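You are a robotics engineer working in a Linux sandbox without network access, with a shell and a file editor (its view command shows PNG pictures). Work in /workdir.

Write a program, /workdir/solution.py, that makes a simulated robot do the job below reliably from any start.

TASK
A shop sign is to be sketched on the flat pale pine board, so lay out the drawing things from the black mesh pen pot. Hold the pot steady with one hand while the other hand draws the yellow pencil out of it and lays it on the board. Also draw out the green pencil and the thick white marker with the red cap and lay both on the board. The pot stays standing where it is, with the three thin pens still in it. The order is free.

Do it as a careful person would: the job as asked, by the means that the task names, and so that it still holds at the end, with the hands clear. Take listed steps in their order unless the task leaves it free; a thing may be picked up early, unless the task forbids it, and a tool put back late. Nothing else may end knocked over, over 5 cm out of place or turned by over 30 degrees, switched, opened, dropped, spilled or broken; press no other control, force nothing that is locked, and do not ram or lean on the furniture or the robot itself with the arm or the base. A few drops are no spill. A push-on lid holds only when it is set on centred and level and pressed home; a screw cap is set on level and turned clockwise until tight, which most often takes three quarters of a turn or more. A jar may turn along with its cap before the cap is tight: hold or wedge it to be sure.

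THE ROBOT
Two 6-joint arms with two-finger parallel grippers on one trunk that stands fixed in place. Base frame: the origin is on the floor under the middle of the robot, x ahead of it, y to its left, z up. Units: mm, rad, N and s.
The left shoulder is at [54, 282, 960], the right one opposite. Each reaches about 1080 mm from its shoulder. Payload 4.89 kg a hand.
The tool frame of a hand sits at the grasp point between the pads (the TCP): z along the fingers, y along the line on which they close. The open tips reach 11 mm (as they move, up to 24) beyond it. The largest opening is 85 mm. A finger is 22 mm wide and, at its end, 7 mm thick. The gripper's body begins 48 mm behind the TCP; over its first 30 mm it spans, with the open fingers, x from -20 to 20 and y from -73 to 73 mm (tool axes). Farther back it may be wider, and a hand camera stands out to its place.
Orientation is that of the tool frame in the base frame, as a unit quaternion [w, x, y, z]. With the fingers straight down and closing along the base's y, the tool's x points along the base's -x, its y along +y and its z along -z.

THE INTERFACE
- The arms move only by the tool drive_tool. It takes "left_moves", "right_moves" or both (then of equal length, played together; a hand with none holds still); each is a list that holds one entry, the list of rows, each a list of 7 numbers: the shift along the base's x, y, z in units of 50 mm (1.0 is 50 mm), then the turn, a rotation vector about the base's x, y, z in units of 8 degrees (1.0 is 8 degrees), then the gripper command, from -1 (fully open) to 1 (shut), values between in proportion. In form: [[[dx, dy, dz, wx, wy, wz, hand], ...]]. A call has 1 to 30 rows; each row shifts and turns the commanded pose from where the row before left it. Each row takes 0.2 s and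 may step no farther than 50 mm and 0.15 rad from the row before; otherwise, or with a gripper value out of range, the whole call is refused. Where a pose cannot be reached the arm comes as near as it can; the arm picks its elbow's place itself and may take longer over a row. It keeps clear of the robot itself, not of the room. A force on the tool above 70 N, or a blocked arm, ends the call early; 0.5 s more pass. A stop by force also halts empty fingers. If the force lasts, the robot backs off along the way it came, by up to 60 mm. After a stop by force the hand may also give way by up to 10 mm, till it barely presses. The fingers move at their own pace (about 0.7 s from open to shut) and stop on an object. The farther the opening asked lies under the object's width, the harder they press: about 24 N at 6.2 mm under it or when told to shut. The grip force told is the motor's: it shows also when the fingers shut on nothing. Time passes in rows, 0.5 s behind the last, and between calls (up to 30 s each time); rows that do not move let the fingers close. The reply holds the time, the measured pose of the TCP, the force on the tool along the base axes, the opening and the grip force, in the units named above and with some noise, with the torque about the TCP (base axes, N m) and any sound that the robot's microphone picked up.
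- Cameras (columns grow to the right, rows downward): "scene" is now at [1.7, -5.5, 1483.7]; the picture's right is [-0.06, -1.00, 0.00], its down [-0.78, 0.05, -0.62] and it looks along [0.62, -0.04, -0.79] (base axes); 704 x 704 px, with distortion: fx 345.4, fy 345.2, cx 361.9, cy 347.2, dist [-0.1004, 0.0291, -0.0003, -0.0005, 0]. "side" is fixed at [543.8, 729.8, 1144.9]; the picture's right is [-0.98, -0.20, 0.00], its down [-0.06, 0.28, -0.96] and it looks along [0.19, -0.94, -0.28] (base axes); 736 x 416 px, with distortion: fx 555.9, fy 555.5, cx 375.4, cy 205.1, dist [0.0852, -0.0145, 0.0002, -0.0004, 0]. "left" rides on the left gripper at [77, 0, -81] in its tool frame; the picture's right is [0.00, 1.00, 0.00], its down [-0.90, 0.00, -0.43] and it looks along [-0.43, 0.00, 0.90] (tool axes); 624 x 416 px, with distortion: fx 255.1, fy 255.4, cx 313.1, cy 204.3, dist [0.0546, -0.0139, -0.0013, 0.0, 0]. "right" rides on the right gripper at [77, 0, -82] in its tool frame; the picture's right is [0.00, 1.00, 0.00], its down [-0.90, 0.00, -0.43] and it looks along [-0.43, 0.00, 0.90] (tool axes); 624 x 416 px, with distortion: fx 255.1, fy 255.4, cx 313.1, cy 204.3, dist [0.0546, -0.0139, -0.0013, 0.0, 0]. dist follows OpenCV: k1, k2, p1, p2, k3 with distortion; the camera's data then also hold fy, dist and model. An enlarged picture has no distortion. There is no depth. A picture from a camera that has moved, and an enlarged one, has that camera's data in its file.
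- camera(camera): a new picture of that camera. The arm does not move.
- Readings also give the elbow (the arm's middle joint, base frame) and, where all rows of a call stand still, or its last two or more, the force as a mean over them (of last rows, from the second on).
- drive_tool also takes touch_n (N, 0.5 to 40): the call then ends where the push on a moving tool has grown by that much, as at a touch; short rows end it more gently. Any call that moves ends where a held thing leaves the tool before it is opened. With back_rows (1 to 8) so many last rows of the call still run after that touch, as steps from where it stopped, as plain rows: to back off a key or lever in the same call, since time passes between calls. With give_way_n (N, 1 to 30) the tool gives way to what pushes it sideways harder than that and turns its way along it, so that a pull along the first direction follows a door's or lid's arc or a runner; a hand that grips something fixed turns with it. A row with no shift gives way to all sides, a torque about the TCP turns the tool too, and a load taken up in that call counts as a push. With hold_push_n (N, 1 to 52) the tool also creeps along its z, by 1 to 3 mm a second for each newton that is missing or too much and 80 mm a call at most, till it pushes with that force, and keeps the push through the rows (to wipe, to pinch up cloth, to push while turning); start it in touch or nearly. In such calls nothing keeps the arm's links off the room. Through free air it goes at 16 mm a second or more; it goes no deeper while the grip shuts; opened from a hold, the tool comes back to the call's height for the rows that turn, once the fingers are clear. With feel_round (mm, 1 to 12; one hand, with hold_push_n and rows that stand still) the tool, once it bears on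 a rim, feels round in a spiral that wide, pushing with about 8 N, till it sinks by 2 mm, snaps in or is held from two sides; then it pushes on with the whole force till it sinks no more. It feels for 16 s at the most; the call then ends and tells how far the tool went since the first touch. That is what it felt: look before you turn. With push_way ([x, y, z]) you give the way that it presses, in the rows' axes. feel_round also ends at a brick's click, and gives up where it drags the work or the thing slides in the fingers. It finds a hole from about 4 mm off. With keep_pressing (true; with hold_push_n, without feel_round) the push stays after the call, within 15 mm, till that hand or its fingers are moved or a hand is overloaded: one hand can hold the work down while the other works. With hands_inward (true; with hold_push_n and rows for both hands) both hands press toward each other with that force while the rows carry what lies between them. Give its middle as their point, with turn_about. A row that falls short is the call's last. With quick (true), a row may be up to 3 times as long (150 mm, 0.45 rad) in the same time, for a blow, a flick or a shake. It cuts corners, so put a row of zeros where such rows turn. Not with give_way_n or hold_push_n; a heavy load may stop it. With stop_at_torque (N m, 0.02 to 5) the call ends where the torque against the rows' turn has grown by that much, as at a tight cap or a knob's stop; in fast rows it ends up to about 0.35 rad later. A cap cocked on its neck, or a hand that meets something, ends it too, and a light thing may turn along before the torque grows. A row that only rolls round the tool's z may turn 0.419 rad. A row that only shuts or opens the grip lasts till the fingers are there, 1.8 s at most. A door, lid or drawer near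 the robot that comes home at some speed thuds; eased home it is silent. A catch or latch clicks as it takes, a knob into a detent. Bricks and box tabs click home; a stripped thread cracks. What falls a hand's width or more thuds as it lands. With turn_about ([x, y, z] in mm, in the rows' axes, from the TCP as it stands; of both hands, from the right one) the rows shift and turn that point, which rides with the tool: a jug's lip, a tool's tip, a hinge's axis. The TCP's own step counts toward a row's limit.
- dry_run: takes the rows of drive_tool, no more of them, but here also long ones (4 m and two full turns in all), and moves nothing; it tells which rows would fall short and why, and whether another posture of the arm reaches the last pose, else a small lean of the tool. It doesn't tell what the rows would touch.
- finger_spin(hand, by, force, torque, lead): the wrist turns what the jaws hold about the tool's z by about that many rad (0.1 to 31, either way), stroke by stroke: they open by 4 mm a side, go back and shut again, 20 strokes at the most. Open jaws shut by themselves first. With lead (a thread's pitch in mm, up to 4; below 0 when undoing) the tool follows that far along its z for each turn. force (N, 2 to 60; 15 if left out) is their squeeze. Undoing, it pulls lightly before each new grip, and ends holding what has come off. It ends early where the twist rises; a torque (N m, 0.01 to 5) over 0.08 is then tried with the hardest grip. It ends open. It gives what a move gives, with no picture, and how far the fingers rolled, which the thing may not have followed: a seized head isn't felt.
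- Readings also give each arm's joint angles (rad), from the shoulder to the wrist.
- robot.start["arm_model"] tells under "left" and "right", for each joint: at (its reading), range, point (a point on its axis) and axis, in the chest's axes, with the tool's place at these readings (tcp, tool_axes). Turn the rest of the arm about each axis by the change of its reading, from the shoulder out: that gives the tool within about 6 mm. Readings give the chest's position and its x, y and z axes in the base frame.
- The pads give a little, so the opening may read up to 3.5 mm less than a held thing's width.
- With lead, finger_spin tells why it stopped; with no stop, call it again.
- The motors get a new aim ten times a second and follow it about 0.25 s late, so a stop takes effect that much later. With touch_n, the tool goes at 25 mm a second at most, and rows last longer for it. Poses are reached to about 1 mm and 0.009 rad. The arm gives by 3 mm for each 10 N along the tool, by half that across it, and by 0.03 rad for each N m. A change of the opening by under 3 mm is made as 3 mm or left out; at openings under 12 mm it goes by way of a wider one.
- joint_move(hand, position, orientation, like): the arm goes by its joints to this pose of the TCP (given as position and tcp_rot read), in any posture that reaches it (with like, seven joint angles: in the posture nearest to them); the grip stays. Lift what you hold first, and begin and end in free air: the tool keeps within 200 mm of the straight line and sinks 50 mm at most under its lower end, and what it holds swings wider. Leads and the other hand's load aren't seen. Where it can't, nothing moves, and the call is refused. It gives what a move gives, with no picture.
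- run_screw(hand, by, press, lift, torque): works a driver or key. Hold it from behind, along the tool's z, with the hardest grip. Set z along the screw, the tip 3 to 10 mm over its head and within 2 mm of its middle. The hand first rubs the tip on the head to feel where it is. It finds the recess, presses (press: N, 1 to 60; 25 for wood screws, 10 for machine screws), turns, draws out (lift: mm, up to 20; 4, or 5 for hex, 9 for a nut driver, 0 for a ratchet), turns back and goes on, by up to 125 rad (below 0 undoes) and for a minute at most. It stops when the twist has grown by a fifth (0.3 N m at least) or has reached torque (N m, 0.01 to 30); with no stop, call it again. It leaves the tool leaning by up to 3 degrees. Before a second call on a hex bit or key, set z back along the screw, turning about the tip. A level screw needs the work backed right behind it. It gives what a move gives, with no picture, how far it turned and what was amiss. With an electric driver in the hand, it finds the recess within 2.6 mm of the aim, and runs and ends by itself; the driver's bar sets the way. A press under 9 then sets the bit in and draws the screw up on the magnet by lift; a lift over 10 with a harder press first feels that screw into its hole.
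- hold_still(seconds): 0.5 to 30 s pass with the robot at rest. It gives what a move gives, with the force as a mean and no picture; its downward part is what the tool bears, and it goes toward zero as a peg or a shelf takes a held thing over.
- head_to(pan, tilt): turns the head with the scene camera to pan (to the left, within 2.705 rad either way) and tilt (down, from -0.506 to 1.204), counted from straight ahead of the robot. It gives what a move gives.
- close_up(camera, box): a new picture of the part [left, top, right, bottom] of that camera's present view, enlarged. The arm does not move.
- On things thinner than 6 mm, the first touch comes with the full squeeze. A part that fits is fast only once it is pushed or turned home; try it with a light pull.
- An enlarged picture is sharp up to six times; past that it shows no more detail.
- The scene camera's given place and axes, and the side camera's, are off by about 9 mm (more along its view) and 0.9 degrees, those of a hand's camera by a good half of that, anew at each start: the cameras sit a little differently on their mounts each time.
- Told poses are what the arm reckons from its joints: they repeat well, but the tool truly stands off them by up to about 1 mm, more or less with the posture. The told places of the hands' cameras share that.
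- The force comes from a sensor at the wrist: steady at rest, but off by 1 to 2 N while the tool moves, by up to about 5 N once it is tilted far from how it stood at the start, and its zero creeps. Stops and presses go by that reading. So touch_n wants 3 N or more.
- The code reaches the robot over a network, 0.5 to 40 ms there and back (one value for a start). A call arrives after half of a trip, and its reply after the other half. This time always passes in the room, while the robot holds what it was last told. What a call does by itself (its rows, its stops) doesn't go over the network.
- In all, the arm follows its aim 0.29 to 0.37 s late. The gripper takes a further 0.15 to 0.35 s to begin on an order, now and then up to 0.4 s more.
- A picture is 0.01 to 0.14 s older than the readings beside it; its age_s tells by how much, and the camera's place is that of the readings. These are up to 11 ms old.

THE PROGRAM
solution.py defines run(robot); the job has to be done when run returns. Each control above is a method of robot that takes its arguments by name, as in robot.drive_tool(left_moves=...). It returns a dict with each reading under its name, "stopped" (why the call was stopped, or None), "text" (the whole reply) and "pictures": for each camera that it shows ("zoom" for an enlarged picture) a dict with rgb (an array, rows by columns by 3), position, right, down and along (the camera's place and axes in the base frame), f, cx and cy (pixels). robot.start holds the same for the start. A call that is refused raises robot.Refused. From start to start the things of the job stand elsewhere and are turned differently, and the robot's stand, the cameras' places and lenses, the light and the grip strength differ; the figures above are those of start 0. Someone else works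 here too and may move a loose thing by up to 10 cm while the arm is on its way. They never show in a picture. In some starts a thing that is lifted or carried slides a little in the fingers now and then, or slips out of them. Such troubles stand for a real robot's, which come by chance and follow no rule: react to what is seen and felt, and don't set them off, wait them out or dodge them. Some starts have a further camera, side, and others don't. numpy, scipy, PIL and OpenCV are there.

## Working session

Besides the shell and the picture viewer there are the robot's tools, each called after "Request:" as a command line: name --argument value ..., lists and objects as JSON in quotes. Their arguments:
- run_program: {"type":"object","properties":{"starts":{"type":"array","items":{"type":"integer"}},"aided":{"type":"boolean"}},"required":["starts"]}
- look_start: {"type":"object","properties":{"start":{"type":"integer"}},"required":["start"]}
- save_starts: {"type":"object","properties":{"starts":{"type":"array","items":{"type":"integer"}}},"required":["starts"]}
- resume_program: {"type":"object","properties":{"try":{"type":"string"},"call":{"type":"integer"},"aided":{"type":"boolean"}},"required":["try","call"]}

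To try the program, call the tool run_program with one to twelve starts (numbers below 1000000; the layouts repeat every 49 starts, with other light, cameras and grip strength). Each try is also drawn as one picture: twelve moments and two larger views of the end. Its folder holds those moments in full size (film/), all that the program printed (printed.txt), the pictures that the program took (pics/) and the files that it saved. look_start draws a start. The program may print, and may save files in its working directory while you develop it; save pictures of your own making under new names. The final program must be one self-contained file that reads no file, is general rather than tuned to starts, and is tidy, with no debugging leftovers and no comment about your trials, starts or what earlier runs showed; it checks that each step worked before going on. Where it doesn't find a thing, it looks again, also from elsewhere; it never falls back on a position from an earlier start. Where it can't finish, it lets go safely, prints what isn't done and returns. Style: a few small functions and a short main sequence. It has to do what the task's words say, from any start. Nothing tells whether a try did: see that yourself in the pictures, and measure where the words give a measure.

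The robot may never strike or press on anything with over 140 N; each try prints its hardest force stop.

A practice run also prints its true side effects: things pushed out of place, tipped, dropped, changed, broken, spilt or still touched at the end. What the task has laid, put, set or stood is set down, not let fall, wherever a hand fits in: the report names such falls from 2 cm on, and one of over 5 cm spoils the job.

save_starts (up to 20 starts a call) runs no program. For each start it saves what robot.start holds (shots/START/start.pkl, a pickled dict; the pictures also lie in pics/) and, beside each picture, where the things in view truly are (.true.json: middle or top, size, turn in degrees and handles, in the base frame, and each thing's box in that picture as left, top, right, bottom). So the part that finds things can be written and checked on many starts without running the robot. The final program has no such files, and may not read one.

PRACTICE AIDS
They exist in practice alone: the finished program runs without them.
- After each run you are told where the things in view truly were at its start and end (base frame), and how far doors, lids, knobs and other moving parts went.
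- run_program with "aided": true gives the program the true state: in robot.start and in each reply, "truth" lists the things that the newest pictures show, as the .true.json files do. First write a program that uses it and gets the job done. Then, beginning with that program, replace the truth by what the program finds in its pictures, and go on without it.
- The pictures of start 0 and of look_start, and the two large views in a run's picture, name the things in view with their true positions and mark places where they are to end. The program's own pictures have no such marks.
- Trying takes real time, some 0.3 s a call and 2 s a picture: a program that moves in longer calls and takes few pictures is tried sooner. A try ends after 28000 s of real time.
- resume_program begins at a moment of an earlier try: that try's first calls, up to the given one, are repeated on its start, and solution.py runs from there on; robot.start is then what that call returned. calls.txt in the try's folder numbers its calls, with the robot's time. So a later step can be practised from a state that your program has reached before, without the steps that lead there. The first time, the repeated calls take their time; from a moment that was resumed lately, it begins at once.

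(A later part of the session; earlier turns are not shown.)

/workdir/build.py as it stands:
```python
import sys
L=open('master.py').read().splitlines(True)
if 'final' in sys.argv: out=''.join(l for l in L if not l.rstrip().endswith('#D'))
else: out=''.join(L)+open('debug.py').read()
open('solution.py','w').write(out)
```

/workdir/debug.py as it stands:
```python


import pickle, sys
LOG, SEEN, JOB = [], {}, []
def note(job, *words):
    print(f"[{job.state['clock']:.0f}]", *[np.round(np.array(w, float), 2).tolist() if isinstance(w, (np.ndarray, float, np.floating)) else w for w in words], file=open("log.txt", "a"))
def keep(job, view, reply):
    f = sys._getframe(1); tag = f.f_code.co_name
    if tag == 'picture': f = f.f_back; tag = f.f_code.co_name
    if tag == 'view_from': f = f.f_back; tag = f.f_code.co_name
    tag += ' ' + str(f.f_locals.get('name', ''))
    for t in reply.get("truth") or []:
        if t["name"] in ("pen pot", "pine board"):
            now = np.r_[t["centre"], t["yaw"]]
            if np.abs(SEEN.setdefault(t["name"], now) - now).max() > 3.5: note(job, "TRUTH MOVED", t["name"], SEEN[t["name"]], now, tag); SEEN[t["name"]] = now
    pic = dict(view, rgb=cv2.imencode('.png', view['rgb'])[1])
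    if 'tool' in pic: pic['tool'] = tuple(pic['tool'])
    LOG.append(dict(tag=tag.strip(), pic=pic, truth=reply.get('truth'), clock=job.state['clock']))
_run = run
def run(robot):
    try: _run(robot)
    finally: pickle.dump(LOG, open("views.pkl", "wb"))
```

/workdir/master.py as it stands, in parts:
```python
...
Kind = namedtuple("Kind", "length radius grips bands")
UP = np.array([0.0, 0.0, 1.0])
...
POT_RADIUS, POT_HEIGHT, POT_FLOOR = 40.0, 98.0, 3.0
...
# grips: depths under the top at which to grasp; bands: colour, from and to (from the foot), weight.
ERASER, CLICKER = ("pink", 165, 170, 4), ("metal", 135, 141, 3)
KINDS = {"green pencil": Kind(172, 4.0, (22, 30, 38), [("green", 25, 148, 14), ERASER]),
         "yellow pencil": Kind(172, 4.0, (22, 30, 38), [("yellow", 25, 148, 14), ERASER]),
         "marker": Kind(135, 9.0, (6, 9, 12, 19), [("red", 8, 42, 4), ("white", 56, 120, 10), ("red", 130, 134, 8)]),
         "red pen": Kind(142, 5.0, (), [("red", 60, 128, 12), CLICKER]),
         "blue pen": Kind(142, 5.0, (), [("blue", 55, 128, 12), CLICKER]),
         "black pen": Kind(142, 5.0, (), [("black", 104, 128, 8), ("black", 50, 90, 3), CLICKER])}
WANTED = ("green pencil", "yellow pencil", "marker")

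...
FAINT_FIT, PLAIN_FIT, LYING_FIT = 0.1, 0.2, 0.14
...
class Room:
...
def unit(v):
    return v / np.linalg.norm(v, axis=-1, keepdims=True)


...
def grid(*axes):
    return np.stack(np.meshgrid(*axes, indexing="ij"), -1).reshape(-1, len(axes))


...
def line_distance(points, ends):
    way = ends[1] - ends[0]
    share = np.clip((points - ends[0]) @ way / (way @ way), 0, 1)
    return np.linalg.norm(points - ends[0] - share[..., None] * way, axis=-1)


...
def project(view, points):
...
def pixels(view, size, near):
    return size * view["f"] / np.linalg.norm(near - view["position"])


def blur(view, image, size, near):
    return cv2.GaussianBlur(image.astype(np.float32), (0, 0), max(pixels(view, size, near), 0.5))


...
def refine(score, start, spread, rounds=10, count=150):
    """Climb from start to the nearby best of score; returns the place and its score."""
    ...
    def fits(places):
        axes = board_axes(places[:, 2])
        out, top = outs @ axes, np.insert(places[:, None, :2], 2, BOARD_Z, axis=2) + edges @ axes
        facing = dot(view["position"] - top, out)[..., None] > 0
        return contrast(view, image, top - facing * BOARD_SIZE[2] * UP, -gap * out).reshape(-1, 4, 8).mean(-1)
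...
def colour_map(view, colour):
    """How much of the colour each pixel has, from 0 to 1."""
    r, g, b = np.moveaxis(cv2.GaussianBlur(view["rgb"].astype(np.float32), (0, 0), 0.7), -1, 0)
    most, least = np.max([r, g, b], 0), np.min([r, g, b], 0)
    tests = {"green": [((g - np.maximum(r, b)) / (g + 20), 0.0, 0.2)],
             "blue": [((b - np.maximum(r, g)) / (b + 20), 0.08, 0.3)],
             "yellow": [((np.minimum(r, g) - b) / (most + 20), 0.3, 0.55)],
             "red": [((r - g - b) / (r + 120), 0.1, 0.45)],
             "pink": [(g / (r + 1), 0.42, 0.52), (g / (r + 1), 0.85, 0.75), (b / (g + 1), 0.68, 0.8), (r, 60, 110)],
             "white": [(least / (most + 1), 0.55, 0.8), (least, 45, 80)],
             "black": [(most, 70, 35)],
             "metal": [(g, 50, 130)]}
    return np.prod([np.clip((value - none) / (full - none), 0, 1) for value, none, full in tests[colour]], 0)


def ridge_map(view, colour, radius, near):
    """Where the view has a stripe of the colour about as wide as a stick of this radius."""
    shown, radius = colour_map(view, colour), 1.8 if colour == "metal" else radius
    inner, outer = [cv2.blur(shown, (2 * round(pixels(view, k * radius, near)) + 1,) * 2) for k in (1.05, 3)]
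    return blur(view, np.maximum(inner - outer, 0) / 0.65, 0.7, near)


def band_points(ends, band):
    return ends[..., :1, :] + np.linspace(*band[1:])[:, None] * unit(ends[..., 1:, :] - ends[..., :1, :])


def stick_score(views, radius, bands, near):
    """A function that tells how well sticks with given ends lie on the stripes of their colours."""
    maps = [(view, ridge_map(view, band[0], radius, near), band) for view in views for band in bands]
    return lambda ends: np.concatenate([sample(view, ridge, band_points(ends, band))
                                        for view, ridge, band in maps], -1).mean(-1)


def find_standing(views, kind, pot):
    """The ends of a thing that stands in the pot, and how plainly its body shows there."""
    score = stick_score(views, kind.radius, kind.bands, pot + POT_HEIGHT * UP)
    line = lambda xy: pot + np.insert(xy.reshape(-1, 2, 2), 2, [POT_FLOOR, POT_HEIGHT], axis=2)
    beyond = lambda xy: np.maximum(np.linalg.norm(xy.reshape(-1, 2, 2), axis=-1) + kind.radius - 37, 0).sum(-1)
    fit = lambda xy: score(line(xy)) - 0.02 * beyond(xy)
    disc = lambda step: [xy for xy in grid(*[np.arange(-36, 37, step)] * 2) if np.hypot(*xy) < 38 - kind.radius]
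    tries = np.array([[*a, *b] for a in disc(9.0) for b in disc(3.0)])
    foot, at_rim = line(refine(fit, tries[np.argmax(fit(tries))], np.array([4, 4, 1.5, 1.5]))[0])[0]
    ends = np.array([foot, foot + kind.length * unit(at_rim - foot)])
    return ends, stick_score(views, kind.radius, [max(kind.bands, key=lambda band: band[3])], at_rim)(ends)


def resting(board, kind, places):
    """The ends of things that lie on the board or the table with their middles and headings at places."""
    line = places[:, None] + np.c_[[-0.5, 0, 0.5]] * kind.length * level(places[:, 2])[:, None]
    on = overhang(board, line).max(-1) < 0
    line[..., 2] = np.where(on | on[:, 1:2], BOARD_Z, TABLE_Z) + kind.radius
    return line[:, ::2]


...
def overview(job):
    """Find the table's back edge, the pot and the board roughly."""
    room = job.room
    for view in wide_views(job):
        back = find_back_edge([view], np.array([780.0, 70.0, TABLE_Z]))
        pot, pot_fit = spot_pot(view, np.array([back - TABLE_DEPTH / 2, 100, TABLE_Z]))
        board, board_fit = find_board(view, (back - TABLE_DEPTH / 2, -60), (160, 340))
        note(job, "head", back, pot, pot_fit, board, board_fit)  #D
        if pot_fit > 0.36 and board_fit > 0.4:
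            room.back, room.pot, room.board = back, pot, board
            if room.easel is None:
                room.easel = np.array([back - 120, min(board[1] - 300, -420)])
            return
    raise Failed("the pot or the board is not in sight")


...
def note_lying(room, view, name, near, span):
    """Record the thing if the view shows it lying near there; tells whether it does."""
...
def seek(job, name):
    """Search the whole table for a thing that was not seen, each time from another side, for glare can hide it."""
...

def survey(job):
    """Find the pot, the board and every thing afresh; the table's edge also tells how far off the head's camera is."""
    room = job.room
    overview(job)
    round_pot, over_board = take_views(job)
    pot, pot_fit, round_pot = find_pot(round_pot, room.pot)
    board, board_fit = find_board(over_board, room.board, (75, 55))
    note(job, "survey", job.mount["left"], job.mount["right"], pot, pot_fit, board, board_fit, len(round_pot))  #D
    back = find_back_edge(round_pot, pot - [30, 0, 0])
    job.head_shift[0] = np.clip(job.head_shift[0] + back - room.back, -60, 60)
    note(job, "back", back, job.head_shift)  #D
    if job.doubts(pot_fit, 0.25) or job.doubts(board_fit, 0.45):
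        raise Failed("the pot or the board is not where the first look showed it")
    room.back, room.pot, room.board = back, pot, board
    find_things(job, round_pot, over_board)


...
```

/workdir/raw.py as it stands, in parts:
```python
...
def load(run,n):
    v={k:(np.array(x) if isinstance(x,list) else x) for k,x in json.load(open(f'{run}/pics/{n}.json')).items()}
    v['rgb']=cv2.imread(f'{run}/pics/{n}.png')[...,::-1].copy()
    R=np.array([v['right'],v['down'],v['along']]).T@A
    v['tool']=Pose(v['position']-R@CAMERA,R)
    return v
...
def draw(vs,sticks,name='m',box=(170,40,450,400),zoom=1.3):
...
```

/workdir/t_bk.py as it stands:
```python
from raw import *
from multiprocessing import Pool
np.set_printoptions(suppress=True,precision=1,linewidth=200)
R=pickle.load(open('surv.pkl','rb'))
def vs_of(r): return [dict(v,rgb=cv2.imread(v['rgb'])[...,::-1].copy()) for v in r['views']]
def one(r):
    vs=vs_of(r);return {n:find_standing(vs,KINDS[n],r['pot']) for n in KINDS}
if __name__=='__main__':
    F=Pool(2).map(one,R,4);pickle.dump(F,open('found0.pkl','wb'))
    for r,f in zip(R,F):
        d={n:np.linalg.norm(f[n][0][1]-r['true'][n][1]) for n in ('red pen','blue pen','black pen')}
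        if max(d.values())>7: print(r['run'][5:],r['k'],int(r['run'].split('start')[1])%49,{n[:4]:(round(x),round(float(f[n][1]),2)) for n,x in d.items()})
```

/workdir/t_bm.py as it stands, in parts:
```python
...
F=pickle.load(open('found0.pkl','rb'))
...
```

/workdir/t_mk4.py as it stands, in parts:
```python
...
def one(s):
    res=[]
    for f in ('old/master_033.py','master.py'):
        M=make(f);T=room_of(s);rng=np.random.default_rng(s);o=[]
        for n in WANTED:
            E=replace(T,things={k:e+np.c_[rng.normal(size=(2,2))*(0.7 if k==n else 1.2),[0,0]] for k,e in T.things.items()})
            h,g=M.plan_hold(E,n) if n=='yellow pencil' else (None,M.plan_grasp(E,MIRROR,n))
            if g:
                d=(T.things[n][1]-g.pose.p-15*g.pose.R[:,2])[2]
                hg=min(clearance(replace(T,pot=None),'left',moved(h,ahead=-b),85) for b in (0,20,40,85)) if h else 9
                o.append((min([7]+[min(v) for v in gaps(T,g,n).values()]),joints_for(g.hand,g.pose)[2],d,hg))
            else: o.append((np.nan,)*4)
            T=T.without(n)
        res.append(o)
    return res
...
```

```bash
cd /workdir && python3 - <<'E'
s=open('master.py').read()
a=s.index('def find_standing(');b=s.index('def resting(')
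s=s[:a]+'''def find_standing(views, kind, pot, others):
    """The ends of a thing that stands in the pot apart from the others, and how plainly its body shows there.

    A place is the foot's x and y, then the same at the rim. The best one of each sector of the rim is refined."""
    near = pot + POT_HEIGHT * UP
    score = stick_score(views, kind.radius, kind.bands, near)

    def stick(places):
        line = pot + np.insert(places.reshape(-1, 2, 2), 2, [POT_FLOOR, POT_HEIGHT], axis=2)
        return band_points(line, (None, 0, kind.length, 2))

    def fit(places):
        ends, from_middle = stick(places), np.linalg.norm(places.reshape(-1, 2, 2), axis=-1)
        overlaps = [*(from_middle.T + kind.radius - 37), *(10 - np.linalg.norm(ends[:, 1] - top, axis=1) for _, top in others)]
        return score(ends) - 0.02 * np.maximum(overlaps, 0).sum(0)
    disc = lambda step: [xy for xy in grid(*[np.arange(-36, 37, step)] * 2) if np.hypot(*xy) < 38 - kind.radius]
    tries = np.array([[*foot, *rim] for rim in sorted(disc(3.0), key=lambda xy: np.arctan2(*xy)) for foot in disc(9.0)])
    found = [refine(fit, part[np.argmax(fit(part))], np.array([4, 4, 1.5, 1.5])) for part in np.array_split(tries, 8)]
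    ends = stick(max(found, key=lambda pair: pair[1])[0])[0]
    return ends, stick_score(views, kind.radius, [max(kind.bands, key=lambda band: band[3])], near)(ends)


'''+s[b:]
open('master.py','w').write(s)
E
cat > t_bo.py <<'E'
from t_bk import *
import master,t_bm
from t_bm import I,F
I=[i for i in I if not (R[i]['run'].endswith('029_start1047') and R[i]['k']>1)]
cm=master.colour_map
def cm1(view,colour):
    if colour!='black': return cm(view,colour)
    x=cv2.GaussianBlur(view['rgb'].astype(np.float32),(0,0),0.7);most,least=x.max(-1),x.min(-1);ramp=lambda x,a,b:np.clip((x-a)/(b-a),0,1)
    return ramp(most,95,55)*ramp((most-least)/(most+15),0.62,0.42)
V={'r0 c3':(cm,3),'r0 c5':(cm,5),'r1 c3':(cm1,3),'r1 c5':(cm1,5)}
def one(i):
    r=R[i];vs=vs_of(r);T=r['true']['black pen'];out={}
    for n,(c,w) in V.items():
        master.colour_map=c
        e,f=find_standing(vs,Kind(142,5.,(),[("black",104,128,8),("black",50,90,3),("metal",135,141,w)]),r['pot'],[F[i][n][0] for n in ('red pen','blue pen')])
        out[n]=(line_distance(band_points(e,('',115,140,3)),np.array([T[0],T[1]+20*unit(T[1]-T[0])])).mean(),f,np.linalg.norm(e[1]-T[1]))
    return out
if __name__=='__main__':
    O=Pool(2).map(one,I,2);np.set_printoptions(precision=2)
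    for n in V:
        a=np.array([o[n] for o in O]);print(n,'err',np.percentile(a[:,0],[50,75,90]),np.sort(a[:,0])[-5:],'top',np.percentile(a[:,2],[50,90,100]),'fit',np.sort(a[:,1])[:4],[R[I[j]]['run'][14:]+'/'+str(R[I[j]]['k']) for j in np.argsort(-a[:,0])[:4]])
E
export OMP_NUM_THREADS=1 OPENBLAS_NUM_THREADS=1; time python3 t_bo.py
```

```text
r0 c3 err [2.7  3.36 5.61] [6.25 6.55 6.8  7.   7.72] top [ 3.43  7.29 22.18] fit [0.2  0.23 0.23 0.23] ['3039/2', '39/2', '3028/1', '39/0']
r0 c5 err [2.68 3.33 5.82] [6.38 6.46 6.88 6.88 7.63] top [ 3.41  7.74 21.69] fit [0.18 0.22 0.22 0.23] ['39/2', '39/0', '3028/1', '39/1']
r1 c3 err [2.85 3.51 5.93] [ 6.37  6.59  6.76  7.34 62.74] top [ 3.5   7.12 65.09] fit [0.15 0.15 0.15 0.16] ['28/0', '3000/0', '3028/1', '3013/0']
r1 c5 err [2.78 3.54 6.03] [6.57 6.64 6.69 6.91 7.7 ] top [3.4  7.61 9.83] fit [0.14 0.15 0.15 0.16] ['39/2', '3028/1', '3000/0', '39/0']
real	3m20.206s
user	5m57.432s
sys	0m32.507s
```

```bash
cd /workdir && python3 - <<'E'
s=open('t_bo.py').read()
a=s.index('def cm1');b=s.index('def one')
s=s[:a]+'''def mk(a,b,c,d):
    def cm1(view,colour):
        if colour!='black': return cm(view,colour)
        x=cv2.GaussianBlur(view['rgb'].astype(np.float32),(0,0),0.7);most,least=x.max(-1),x.min(-1);ramp=lambda x,a,b:np.clip((x-a)/(b-a),0,1)
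        return ramp(most,a,b)*ramp((most-least)/(most+15),c,d)
    return cm1
V={'85/45':(mk(85,45,3,2),4),'85/50 .7/.5':(mk(85,50,.7,.5),5),'95/55 .7/.5':(mk(95,55,.7,.5),5),'90/45 .8/.5':(mk(90,45,.8,.5),5),'100/50':(mk(100,50,3,2),5)}
'''+s[b:]
open('t_bo.py','w').write(s)
E
export OMP_NUM_THREADS=1 OPENBLAS_NUM_THREADS=1; time python3 t_bo.py
```

```text
85/45 err [2.65 3.33 5.78] [6.2  6.31 6.71 6.73 7.16] top [3.34 7.55 8.93] fit [0.25 0.26 0.26 0.26] ['39/2', '39/0', '3028/1', '3013/0']
85/50 .7/.5 err [2.74 3.46 5.99] [6.4  6.45 6.72 6.86 7.6 ] top [3.35 7.62 9.5 ] fit [0.19 0.2  0.2  0.2 ] ['39/2', '3028/1', '39/0', '3013/3']
95/55 .7/.5 err [2.74 3.48 6.01] [6.44 6.55 6.71 6.84 7.63] top [3.37 7.62 9.47] fit [0.2  0.21 0.21 0.21] ['39/2', '3028/1', '39/0', '3000/0']
90/45 .8/.5 err [2.74 3.45 6.  ] [6.38 6.4  6.76 6.87 7.62] top [ 3.35  7.65 21.17] fit [0.21 0.22 0.23 0.23] ['39/2', '3028/1', '39/0', '3013/3']
100/50 err [2.66 3.41 5.92] [6.32 6.33 6.59 6.76 7.48] top [3.34 7.67 9.28] fit [0.23 0.25 0.26 0.26] ['39/2', '39/0', '3028/1', '3013/0']
real	4m57.473s
user	9m4.686s
sys	0m32.950s
```

```bash
cd /workdir && python3 - <<'E'
s=open('master.py').read()
s=s.replace('"black": [(most, 70, 35)]','"black": [(most, 85, 45)]').replace('("metal", 135, 141, 3)','("metal", 135, 141, 4)')
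a=s.index('KINDS = {');b=s.index('WANTED = ')
s=s[:a]+'''KINDS = {"red pen": Kind(142, 5.0, (), [("red", 60, 128, 12), CLICKER]),
         "blue pen": Kind(142, 5.0, (), [("blue", 55, 128, 12), CLICKER]),
         "black pen": Kind(142, 5.0, (), [("black", 104, 128, 8), ("black", 50, 90, 3), CLICKER]),
         "green pencil": Kind(172, 4.0, (22, 30, 38), [("green", 25, 148, 14), ERASER]),
         "yellow pencil": Kind(172, 4.0, (22, 30, 38), [("yellow", 25, 148, 14), ERASER]),
         "marker": Kind(135, 9.0, (6, 9, 12, 19), [("red", 8, 42, 4), ("white", 56, 120, 10), ("red", 130, 134, 8)])}
'''+s[b:]
a=s.index('    room = job.room\n    standing = {');b=s.index('def survey(')
s=s[:a]+'''    room, fits = job.room, {}
    room.things = {}
    for name, kind in KINDS.items():
        ends, fits[name] = find_standing(round_pot, kind, room.pot, room.things.values())
        note(job, "  ", name, fits[name], ends.round())  #D
        if fits[name] > FAINT_FIT:
            room.things[name] = ends
    for name in WANTED:
        if fits[name] < PLAIN_FIT and not note_lying(room, over_board, name, room.board, 150):
            seek(job, name)


'''+s[b:]
open('master.py','w').write(s)
E
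cat > t_bp.py <<'E'
from t_bk import *
F0=pickle.load(open('found0.pkl','rb'))
def one(r):
    vs=vs_of(r);out={};th={}
    for n,k in KINDS.items():
        out[n]=find_standing(vs,k,r['pot'],th.values())
        if out[n][1]>FAINT_FIT: th[n]=out[n][0]
    return out
if __name__=='__main__':
    F=Pool(2).map(one,R,4);pickle.dump(F,open('found1.pkl','wb'));np.set_printoptions(precision=2)
    for n in KINDS:
        for tag,G in (('old',F0),('new',F)):
            f=np.array([g[n][1] for g in G]);d=np.array([np.linalg.norm(g[n][0][1]-r['true'][n][1]) for g,r in zip(G,R)]);p=f>0.16
            print(n,tag,'present',p.sum(),'fits',np.sort(f[p])[:3],'absent',np.sort(f[~p])[-4:],'err',np.percentile(d[p],[50,90,98]),(d[p]>10).sum())
    for r,f,g in zip(R,F,F0):
        for n in KINDS:
            d=np.linalg.norm(f[n][0][1]-g[n][0][1])
            if max(f[n][1],g[n][1])>0.1 and d>5: print(r['run'][5:],r['k'],n,'old',round(np.linalg.norm(g[n][0][1]-r['true'][n][1])),round(float(g[n][1]),2),'new',round(np.linalg.norm(f[n][0][1]-r['true'][n][1])),round(float(f[n][1]),2))
E
export OMP_NUM_THREADS=1 OPENBLAS_NUM_THREADS=1; nohup python3 t_bp.py > bp.txt 2>&1 &
sleep 570; cat bp.txt
```

```text
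(no output)
```

```bash
cd /workdir && for i in $(seq 56); do pgrep -f t_bp.py >/dev/null || break; sleep 10; done; cat bp.txt
```

```text
red pen old present 572 fits [0.19 0.2  0.2 ] absent [] err [1.94 3.64 6.47] 2
red pen new present 572 fits [0.19 0.2  0.2 ] absent [] err [2.02 4.44 6.87] 2
blue pen old present 572 fits [0.24 0.25 0.25] absent [] err [2.99 5.51 6.76] 2
blue pen new present 572 fits [0.24 0.25 0.25] absent [] err [3.01 5.6  7.12] 2
black pen old present 572 fits [0.2  0.21 0.21] absent [] err [3.17 4.64 7.91] 9
black pen new present 572 fits [0.25 0.26 0.26] absent [] err [3.19 4.73 7.97] 4
green pencil old present 148 fits [0.23 0.23 0.24] absent [0.01 0.01 0.01 0.01] err [2.06 2.96 3.57] 0
green pencil new present 148 fits [0.23 0.24 0.25] absent [0.01 0.01 0.01 0.01] err [2.08 2.96 3.57] 0
yellow pencil old present 365 fits [0.23 0.24 0.25] absent [0.01 0.01 0.01 0.01] err [ 2.36  3.88 81.21] 21
yellow pencil new present 365 fits [0.22 0.24 0.24] absent [0.01 0.01 0.01 0.01] err [ 2.36  3.88 81.21] 21
marker old present 434 fits [0.25 0.26 0.27] absent [0.06 0.07 0.07 0.11] err [1.44 2.39 3.18] 0
marker new present 434 fits [0.24 0.26 0.26] absent [0.06 0.07 0.08 0.1 ] err [1.43 2.39 3.18] 0
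018_start27 0 red pen old 1 0.35 new 6 0.32
018_start29 2 red pen old 3 0.31 new 3 0.29
019_start103 0 red pen old 3 0.42 new 3 0.4
020_start158 0 black pen old 5 0.39 new 9 0.35
020_start158 1 black pen old 6 0.4 new 8 0.35
020_start54 0 red pen old 3 0.36 new 5 0.35
021_start1032 1 blue pen old 5 0.41 new 6 0.4
021_start1035 3 red pen old 1 0.38 new 6 0.36
022_start1045 3 black pen old 28 0.38 new 3 0.25
022_start1053 1 blue pen old 4 0.45 new 3 0.45
030_start3000 0 black pen old 7 0.39 new 8 0.37
030_start3000 1 black pen old 6 0.38 new 8 0.37
030_start3000 2 black pen old 3 0.67 new 8 0.65
030_start3000 3 black pen old 3 0.66 new 8 0.64
030_start3002 1 black pen old 61 0.45 new 3 0.35
031_start3016 2 red pen old 2 0.33 new 6 0.3
033_start3028 2 red pen old 3 0.44 new 2 0.41
033_start3030 0 black pen old 2 0.31 new 10 0.37
039_start3459 0 red pen old 2 0.34 new 7 0.31
039_start3472 2 black pen old 7 0.39 new 2 0.43
040_start3036 1 red pen old 2 0.41 new 6 0.4
040_start3039 2 black pen old 9 0.37 new 3 0.38
040_start3041 2 blue pen old 3 0.42 new 6 0.43
040_start3043 0 red pen old 3 0.33 new 6 0.32
040_start3043 2 red pen old 3 0.38 new 6 0.37
040_start3043 3 red pen old 3 0.4 new 7 0.39
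040_start3044 1 red pen old 2 0.35 new 7 0.33
045_start3051 2 black pen old 59 0.4 new 3 0.3
045_start3053 1 black pen old 6 0.21 new 1 0.37
045_start3053 2 black pen old 22 0.24 new 1 0.38
045_start3053 3 black pen old 21 0.21 new 2 0.36
```

```bash
cd /workdir && cat > t_bq.py <<'E'
from t_bk import *
import sys
F0=pickle.load(open('found0.pkl','rb'));F=pickle.load(open('found1.pkl','rb'))
rows=[]
for key in sys.argv[1:]:
    run,k,n=key.split('/');n+=' pen';i=[j for j,r in enumerate(R) if r['run'].endswith(run) and r['k']==int(k)][0];r=R[i];vs=vs_of(r);A_=[]
    print(key,(F0[i][n][0]-r['true'][n]).round().tolist(),(F[i][n][0]-r['true'][n]).round().tolist())
    for v in vs:
        u,w=map(int,project(v,r['true'][n][1]-[0,0,15]));im=cv2.resize(v['rgb'][w-50:w+40,u-45:u+45],None,fx=3,fy=3,interpolation=cv2.INTER_CUBIC)
        for e,c in ((F[i][n][0],(0,255,255)),(r['true'][n],(0,255,0))):
            for a,b in zip(*project(v,np.linspace(*e,20))): cv2.circle(im,(int((a+.5-u+45)*3),int((b+.5-w+50)*3)),2,c,-1)
        A_.append(im)
    rows.append(np.hstack(A_))
cv2.imwrite('pics/m.png',np.vstack(rows)[...,::-1])
E
python3 t_bq.py 3030/0/black 3000/2/black 3459/0/red
```

```text
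3030/0/black [[3.0, 7.0, 0.0], [-2.0, 1.0, -0.0]] [[-7.0, 1.0, 0.0], [2.0, 9.0, -1.0]]
3000/2/black [[1.0, 2.0, 0.0], [-2.0, 2.0, 0.0]] [[17.0, 1.0, 0.0], [-7.0, 2.0, -0.0]]
3459/0/red [[0.0, -0.0, 0.0], [1.0, 1.0, -0.0]] [[-9.0, 2.0, 0.0], [7.0, -1.0, -1.0]]
```

View /workdir/pics/m.png

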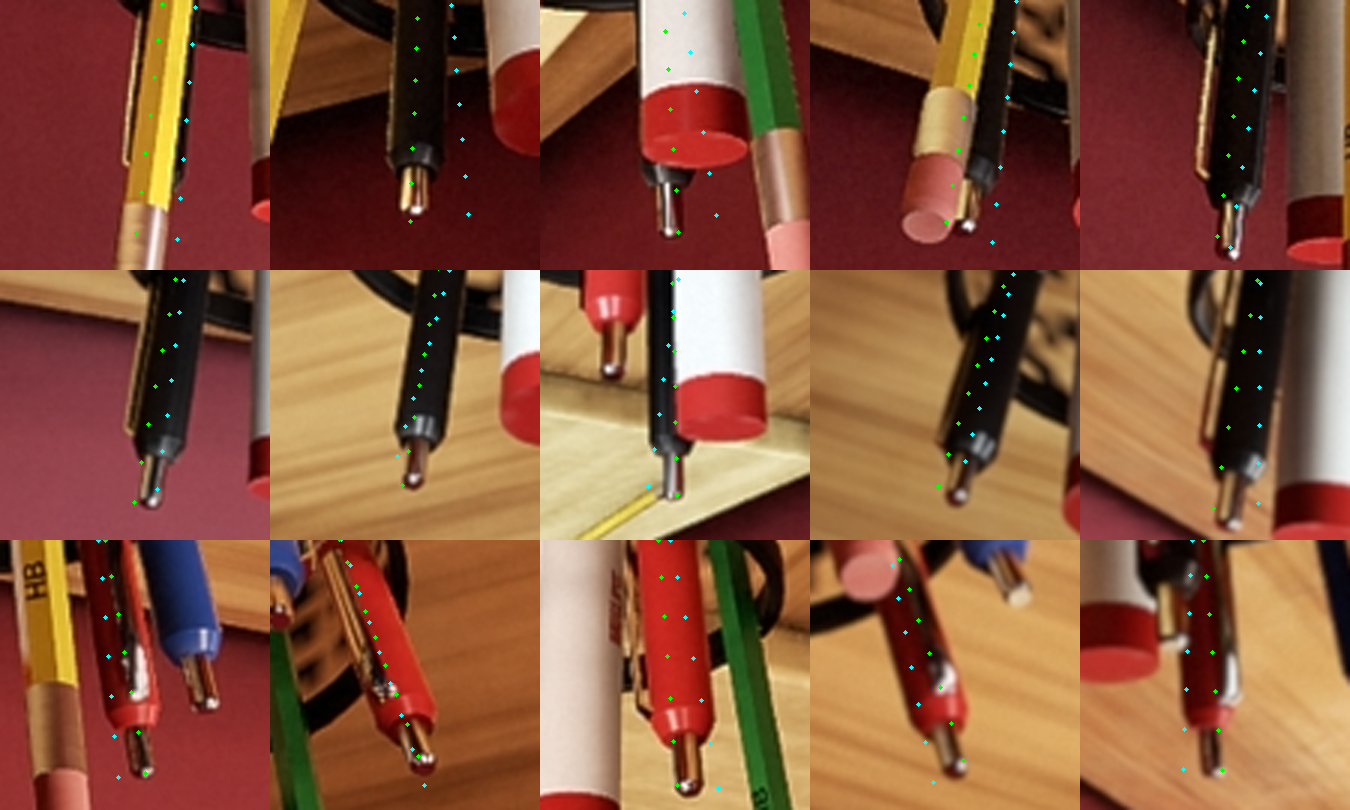

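```bash
cd /workdir && cat > t_br.py <<'E'
from t_bk import *
import master
F0=pickle.load(open('found0.pkl','rb'));F1=pickle.load(open('found1.pkl','rb'))
PENS=('red pen','blue pen','black pen')
moved_=lambda r:(r['run'][5:],r['k']) in (('033_start3024',3),('045_start3051',3),('029_start1047',2),('029_start1047',3))
e_=lambda G,i,n:np.linalg.norm(G[i][n][0][1]-R[i]['true'][n][1])
I=[i for i,r in enumerate(R) if not moved_(r) and (max(e_(G,i,'black pen') for G in (F0,F1))>6.5 or e_(F1,i,'red pen')>6.5 or F0[i]['black pen'][1]<0.27 or i%12==0)]
rm=master.ridge_map;ramp=lambda x,a,b:np.clip((x-a)/(b-a),0,1)
def make(metal,black,cache):
    def f(v,colour,radius,near):
        key=(id(v),colour,metal if colour=='metal' else black if colour=='black' else 0)
        if key in cache: return cache[key]
        x=cv2.GaussianBlur(v['rgb'].astype(np.float32),(0,0),0.7)
        if colour=='metal' and metal!='ridge':
            sh=ramp(x[...,1],50,130) if metal=='top' else ramp(x[...,1],30,130);k=np.ones((2*round(pixels(v,3.5,near))+1,)*2,np.uint8)
            t=cv2.morphologyEx(sh,cv2.MORPH_TOPHAT,k)
            if metal=='both': t=np.maximum(t,cv2.morphologyEx(sh,cv2.MORPH_BLACKHAT,k))
            m=blur(v,t/0.65,0.9,near)
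        elif colour=='black':
            sh=ramp(x.max(-1),*black);inner,outer=[cv2.blur(sh,(2*round(pixels(v,k*radius,near))+1,)*2) for k in (1.05,3)]
            m=blur(v,np.maximum(inner-outer,0)/0.65,0.7,near)
        else: m=rm(v,colour,radius,near)
        cache[key]=m;return m
    return f
V=[('ridge',(70,35),3),('ridge',(80,40),3),('top',(70,35),4),('top',(85,45),4),('top2',(80,40),4),('both',(80,40),4),('both',(80,40),7)]
def one(i):
    r=R[i];vs=vs_of(r);out={};cache={}
    for metal,black,w in V:
        master.ridge_map=make(metal,black,cache);th=[]
        for n in ('red pen','black pen'):
            k=KINDS[n];T=r['true'][n]
            e,f=find_standing(vs,k._replace(bands=k.bands[:-1]+[('metal',135,141,w)]),r['pot'],th);th+=[e,F0[i]['blue pen'][0]]
            out[metal,black,w,n]=(np.linalg.norm(band_points(e,('',122,122,1))-band_points(T,('',122,122,1))),np.linalg.norm(e[1]-T[1]),f)
    return out
if __name__=='__main__':
    O=Pool(2).map(one,I,2);np.set_printoptions(precision=1);print(len(I))
    for key in sorted(O[0],key=lambda k:k[3]):
        a=np.array([o[key] for o in O]);print(key,'body',np.percentile(a[:,0],[50,90,100]),'top',np.percentile(a[:,1],[50,75,90]),np.sort(a[:,1])[-3:],'fit',a[:,2].min().round(2))
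E
export OMP_NUM_THREADS=1 OPENBLAS_NUM_THREADS=1; time python3 t_br.py
```

```text
109
('ridge', (70, 35), 3, 'black pen') body [ 2.6  5.6 17.9] top [3.5 6.1 7.4] [ 8.8 21.4 22.2] fit 0.2
('ridge', (80, 40), 3, 'black pen') body [2.5 5.1 8.2] top [3.5 5.8 7.4] [7.9 8.3 9.6] fit 0.23
('top', (70, 35), 4, 'black pen') body [ 2.1  4.1 32.2] top [2.6 3.6 6.2] [ 7.5 39.9 40. ] fit 0.2
('top', (85, 45), 4, 'black pen') body [ 2.1  3.9 32.2] top [2.7 3.5 6.1] [ 7.4 39.9 39.9] fit 0.22
('top2', (80, 40), 4, 'black pen') body [2.1 3.5 5.9] top [2.7 3.5 4.4] [7.2 7.3 7.4] fit 0.23
('both', (80, 40), 4, 'black pen') body [ 2.2  3.3 63.1] top [3.  3.5 3.8] [ 4.9  5.7 71.1] fit 0.23
('both', (80, 40), 7, 'black pen') body [ 2.2  3.6 62.8] top [3.1 3.6 4.2] [64.1 67.3 71. ] fit 0.1
('ridge', (70, 35), 3, 'red pen') body [1.8 4.6 5.8] top [2.  3.5 6.3] [6.9 7.1 7.3] fit 0.2
('ridge', (80, 40), 3, 'red pen') body [1.8 4.6 5.8] top [2.  3.5 6.3] [6.9 7.1 7.3] fit 0.2
('top', (70, 35), 4, 'red pen') body [ 2.   3.3 11.7] top [2.3 3.  4.4] [ 5.4  5.8 10. ] fit 0.12
('top', (85, 45), 4, 'red pen') body [ 2.   3.3 11.7] top [2.3 3.  4.4] [ 5.4  5.8 10. ] fit 0.12
('top2', (80, 40), 4, 'red pen') body [1.9 3.2 4.2] top [2.3 2.9 4. ] [4.8 4.8 5.2] fit 0.2
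('both', (80, 40), 4, 'red pen') body [1.5 2.1 3.3] top [1.6 2.  2.3] [2.8 3.  4.6] fit 0.2
('both', (80, 40), 7, 'red pen') body [ 1.6  2.5 67.1] top [1.7 2.2 2.8] [10.7 71.1 71.3] fit 0.0
real	4m37.903s
user	9m2.785s
sys	0m1.901s
```

```bash
cd /workdir && cat > t_bs.py <<'E'
from t_br import *
V=[('ridge',(80,40),3),('top2',(80,40),3),('top2',(80,40),4),('top2',(80,40),5),('top2',(90,45),4),('both',(80,40),2),('both',(80,40),3)]
rf=master.refine;LOG=[]
def spy(*a,**k): r=rf(*a,**k);LOG.append(r);return r
master.refine=spy
def one(i):
    r=R[i];vs=vs_of(r);out={};cache={};n='black pen';k=KINDS[n];T=r['true'][n]
    for metal,black,w in V:
        master.ridge_map=make(metal,black,cache);LOG.clear()
        e,f=find_standing(vs,k._replace(bands=k.bands[:-1]+[('metal',135,141,w)]),r['pot'],[F0[i][n][0] for n in PENS[:2]])
        tops=[band_points(r['pot']+np.insert(p.reshape(2,2),2,[3,98],axis=1),('',142,142,1))[0] for p,_ in LOG];d=np.linalg.norm(tops-T[1],axis=1);s=np.array([x for _,x in LOG])
        a,b=max([0,*s[d<14]]),s[d>=14].max()
        out[metal,black,w]=((a-b)/max(a,b),np.linalg.norm(e[1]-T[1]))
    return out
if __name__=='__main__':
    O=Pool(2).map(one,I,2);np.set_printoptions(precision=2)
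    for key in V:
        a=np.array([o[key] for o in O]);print(key,'margin',np.sort(a[:,0])[:7],np.median(a[:,0]).round(2),'top',np.percentile(a[:,1],[50,90,100]).round(1),[R[I[j]]['run'][14:]+'/'+str(R[I[j]]['k']) for j in np.argsort(a[:,0])[:4]])
E
export OMP_NUM_THREADS=1 OPENBLAS_NUM_THREADS=1; time python3 t_bs.py
```

```text
('ridge', (80, 40), 3) margin [0.04 0.09 0.11 0.15 0.15 0.15 0.16] 0.42 top [3.5 7.4 9.6] ['28/1', '3002/1', '2002/0', '1045/3']
('top2', (80, 40), 3) margin [0.08 0.1  0.13 0.15 0.2  0.21 0.22] 0.42 top [2.8 4.4 7.1] ['179/0', '326/0', '28/1', '3472/0']
('top2', (80, 40), 4) margin [0.   0.08 0.12 0.15 0.16 0.16 0.19] 0.38 top [2.7 4.4 7.4] ['179/0', '326/0', '3472/0', '3053/0']
('top2', (80, 40), 5) margin [-0.08  0.06  0.08  0.1   0.11  0.12  0.14] 0.36 top [ 2.7  6.2 39.9] ['179/0', '326/0', '3472/0', '3053/0']
('top2', (90, 45), 4) margin [0.02 0.07 0.11 0.13 0.13 0.15 0.16] 0.36 top [2.8 5.8 7.5] ['179/0', '326/0', '3472/0', '60/0']
('both', (80, 40), 2) margin [-0.05  0.05  0.12  0.15  0.17  0.2   0.2 ] 0.42 top [ 3.2  4.  71.3] ['28/1', '3030/0', '3002/1', '326/0']
('both', (80, 40), 3) margin [-0.06  0.03  0.12  0.12  0.18  0.21  0.21] 0.4 top [ 3.   3.9 71.2] ['28/1', '3030/0', '179/0', '326/0']
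real	2m32.833s
user	4m53.986s
sys	0m2.520s
```

```bash
cd /workdir && python3 - <<'E'
s=open('master.py').read()
s=s.replace('"black": [(most, 85, 45)]','"black": [(most, 80, 40)]').replace('("metal", 135, 141, 4)','("metal", 135, 141, 3)').replace('"metal": [(g, 50, 130)]','"metal": [(g, 30, 130)]')
s=s.replace('''about as wide as a stick of this radius."""
    shown, radius = colour_map(view, colour), 1.8 if colour == "metal" else radius
''','''about as wide as a stick of this radius; metal shows as a thin glint."""
    shown = colour_map(view, colour)
    if colour == "metal":
        return blur(view, ndimage.white_tophat(shown, 2 * round(pixels(view, 3.5, near)) + 1) / 0.65, 0.9, near)
''')
open('master.py','w').write(s)
s=open('t_bp.py').read()
s=s.replace("from t_bk import *\n","from t_bk import *\nKINDS={n:k for n,k in KINDS.items() if n.endswith(' pen')}\n").replace("found1.pkl","found2.pkl")
s=s.replace("if max(f[n][1],g[n][1])>0.1 and d>5:","if np.linalg.norm(f[n][0][1]-r['true'][n][1])>7.5:")
open('t_bt.py','w').write(s)
E
export OMP_NUM_THREADS=1 OPENBLAS_NUM_THREADS=1; time python3 t_bt.py
```

```text
red pen old present 572 fits [0.19 0.2  0.2 ] absent [] err [1.94 3.64 6.47] 2
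red pen new present 571 fits [0.19 0.2  0.2 ] absent [0.13] err [1.97 3.09 4.27] 2
blue pen old present 572 fits [0.24 0.25 0.25] absent [] err [2.99 5.51 6.76] 2
blue pen new present 572 fits [0.24 0.25 0.25] absent [] err [2.87 5.45 6.8 ] 2
black pen old present 572 fits [0.2  0.21 0.21] absent [] err [3.17 4.64 7.91] 9
black pen new present 572 fits [0.24 0.25 0.25] absent [] err [2.8  4.1  6.36] 5
019_start103 3 blue pen old 7 0.56 new 8 0.58
019_start130 1 black pen old 4 0.4 new 39 0.25
020_start54 2 blue pen old 7 0.57 new 8 0.59
020_start54 3 blue pen old 7 0.55 new 8 0.57
029_start1047 2 black pen old 55 0.41 new 54 0.43
029_start1047 3 black pen old 55 0.45 new 55 0.47
033_start3024 3 red pen old 66 0.19 new 66 0.19
033_start3024 3 blue pen old 78 0.45 new 78 0.45
033_start3024 3 black pen old 77 0.47 new 77 0.45
045_start3051 3 red pen old 64 0.38 new 64 0.39
045_start3051 3 blue pen old 77 0.26 new 77 0.27
045_start3051 3 black pen old 76 0.28 new 76 0.29
real	7m33.800s
user	13m58.939s
sys	0m21.571s
```

```bash
cd /workdir && sed -i 's/found1.pkl/found2.pkl/' t_bq.py && python3 - <<'E'
from t_bk import *
F=pickle.load(open('found2.pkl','rb'))
for r,f in zip(R,F):
    if f['red pen'][1]<0.19: print(r['run'],r['k'],f['red pen'][1],(f['red pen'][0]-r['true']['red pen']).round().tolist())
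    if r['run'].endswith('019_start130') and r['k']==1:
        print((f['black pen'][0]-r['pot']).round(),(r['true']['black pen']-r['pot']).round())
        draw(vs_of(r),[(f['black pen'][0],(0,255,255)),(r['true']['black pen'],(0,255,0))],box=(200,50,420,340),zoom=1.3)
E
```

```text
[[ 20.  25.   3.]
 [  8. -35. 131.]] [[ 19.  -6.   3.]
 [ 35. -11. 144.]]
runs/040_start3037 2 0.13148676 [[21.0, -23.0, 0.0], [-0.0, 2.0, -7.0]]
```

View /workdir/pics/m.png

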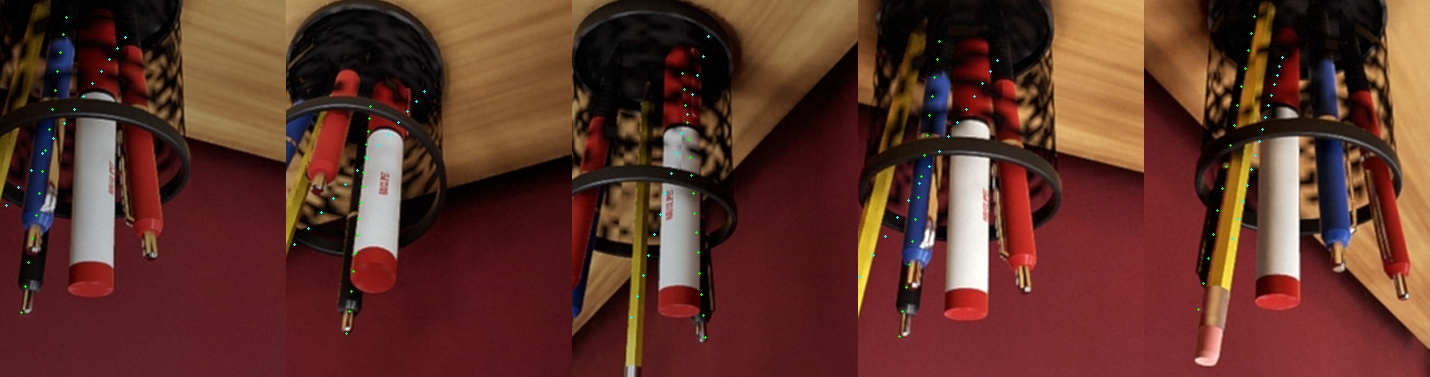

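```bash
cd /workdir && python3 - <<'E'
s=open('master.py').read()
s=s.replace('''    A place is the foot's x and y, then the same at the rim. The best one of each sector of the rim is refined."""''',
'''    A place is the foot's x and y, then the same at the rim. The best one in each sector of the rim is refined,
    and in doubt an upright one wins over a slanting one."""''')
s=s.replace('''        return score(ends) - 0.02 * np.maximum(overlaps, 0).sum(0)
''','''        slant = np.linalg.norm(places[:, 2:] - places[:, :2], axis=1)
        return score(ends) - 0.02 * np.maximum(overlaps, 0).sum(0) - 0.0015 * np.maximum(slant - 20, 0)
''')
open('master.py','w').write(s)
s=open('t_bp.py').read().replace("found1.pkl","found2.pkl")
s=s.replace("if max(f[n][1],g[n][1])>0.1 and d>5:","if max(f[n][1],g[n][1])>0.1 and np.linalg.norm(f[n][0][1]-r['true'][n][1])>7.5 and (n!='yellow pencil' or d>1.5):")
open('t_bt.py','w').write(s)
E
export OMP_NUM_THREADS=1 OPENBLAS_NUM_THREADS=1; nohup python3 t_bt.py > bp.txt 2>&1 &
sleep 575
```

```text
(no output)
```

```bash
cd /workdir && for i in $(seq 57); do pgrep -f t_bt.py >/dev/null || break; sleep 10; done; grep -v " old present" bp.txt
```

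```text
red pen new present 572 fits [0.19 0.2  0.2 ] absent [] err [1.97 3.09 4.27] 2
blue pen new present 572 fits [0.24 0.25 0.25] absent [] err [2.87 5.45 6.8 ] 2
black pen new present 572 fits [0.24 0.25 0.25] absent [] err [2.78 4.08 6.3 ] 4
green pencil new present 148 fits [0.23 0.24 0.25] absent [0.01 0.01 0.01 0.01] err [2.08 2.96 3.57] 0
yellow pencil new present 365 fits [0.22 0.24 0.24] absent [0.01 0.01 0.01 0.01] err [ 2.36  3.88 81.21] 21
marker new present 434 fits [0.24 0.26 0.26] absent [0.06 0.07 0.08 0.1 ] err [1.43 2.39 3.18] 0
019_start103 3 blue pen old 7 0.56 new 8 0.58
020_start54 2 blue pen old 7 0.57 new 8 0.59
020_start54 3 blue pen old 7 0.55 new 8 0.57
029_start1047 2 black pen old 55 0.41 new 54 0.44
029_start1047 3 black pen old 55 0.45 new 55 0.47
033_start3024 3 red pen old 66 0.19 new 66 0.19
033_start3024 3 blue pen old 78 0.45 new 78 0.45
033_start3024 3 black pen old 77 0.47 new 77 0.45
033_start3024 3 marker old 21 0.11 new 21 0.1
045_start3051 3 red pen old 64 0.38 new 64 0.39
045_start3051 3 blue pen old 77 0.26 new 77 0.27
045_start3051 3 black pen old 76 0.28 new 76 0.29
```

```bash
cd /workdir && cp master.py old/master_049.py && python3 build.py final && grep -cE "note\(|keep\(|JOB|open\(|truth|#D|pickle" solution.py; python3 -c "import solution; print('ok')"; cp solution.py old/final_049.py; awk 'length>125' solution.py
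```

```text
0
ok
        overlaps = [*(from_middle.T + kind.radius - 37), *(10 - np.linalg.norm(ends[:, 1] - top, axis=1) for _, top in others)]
```

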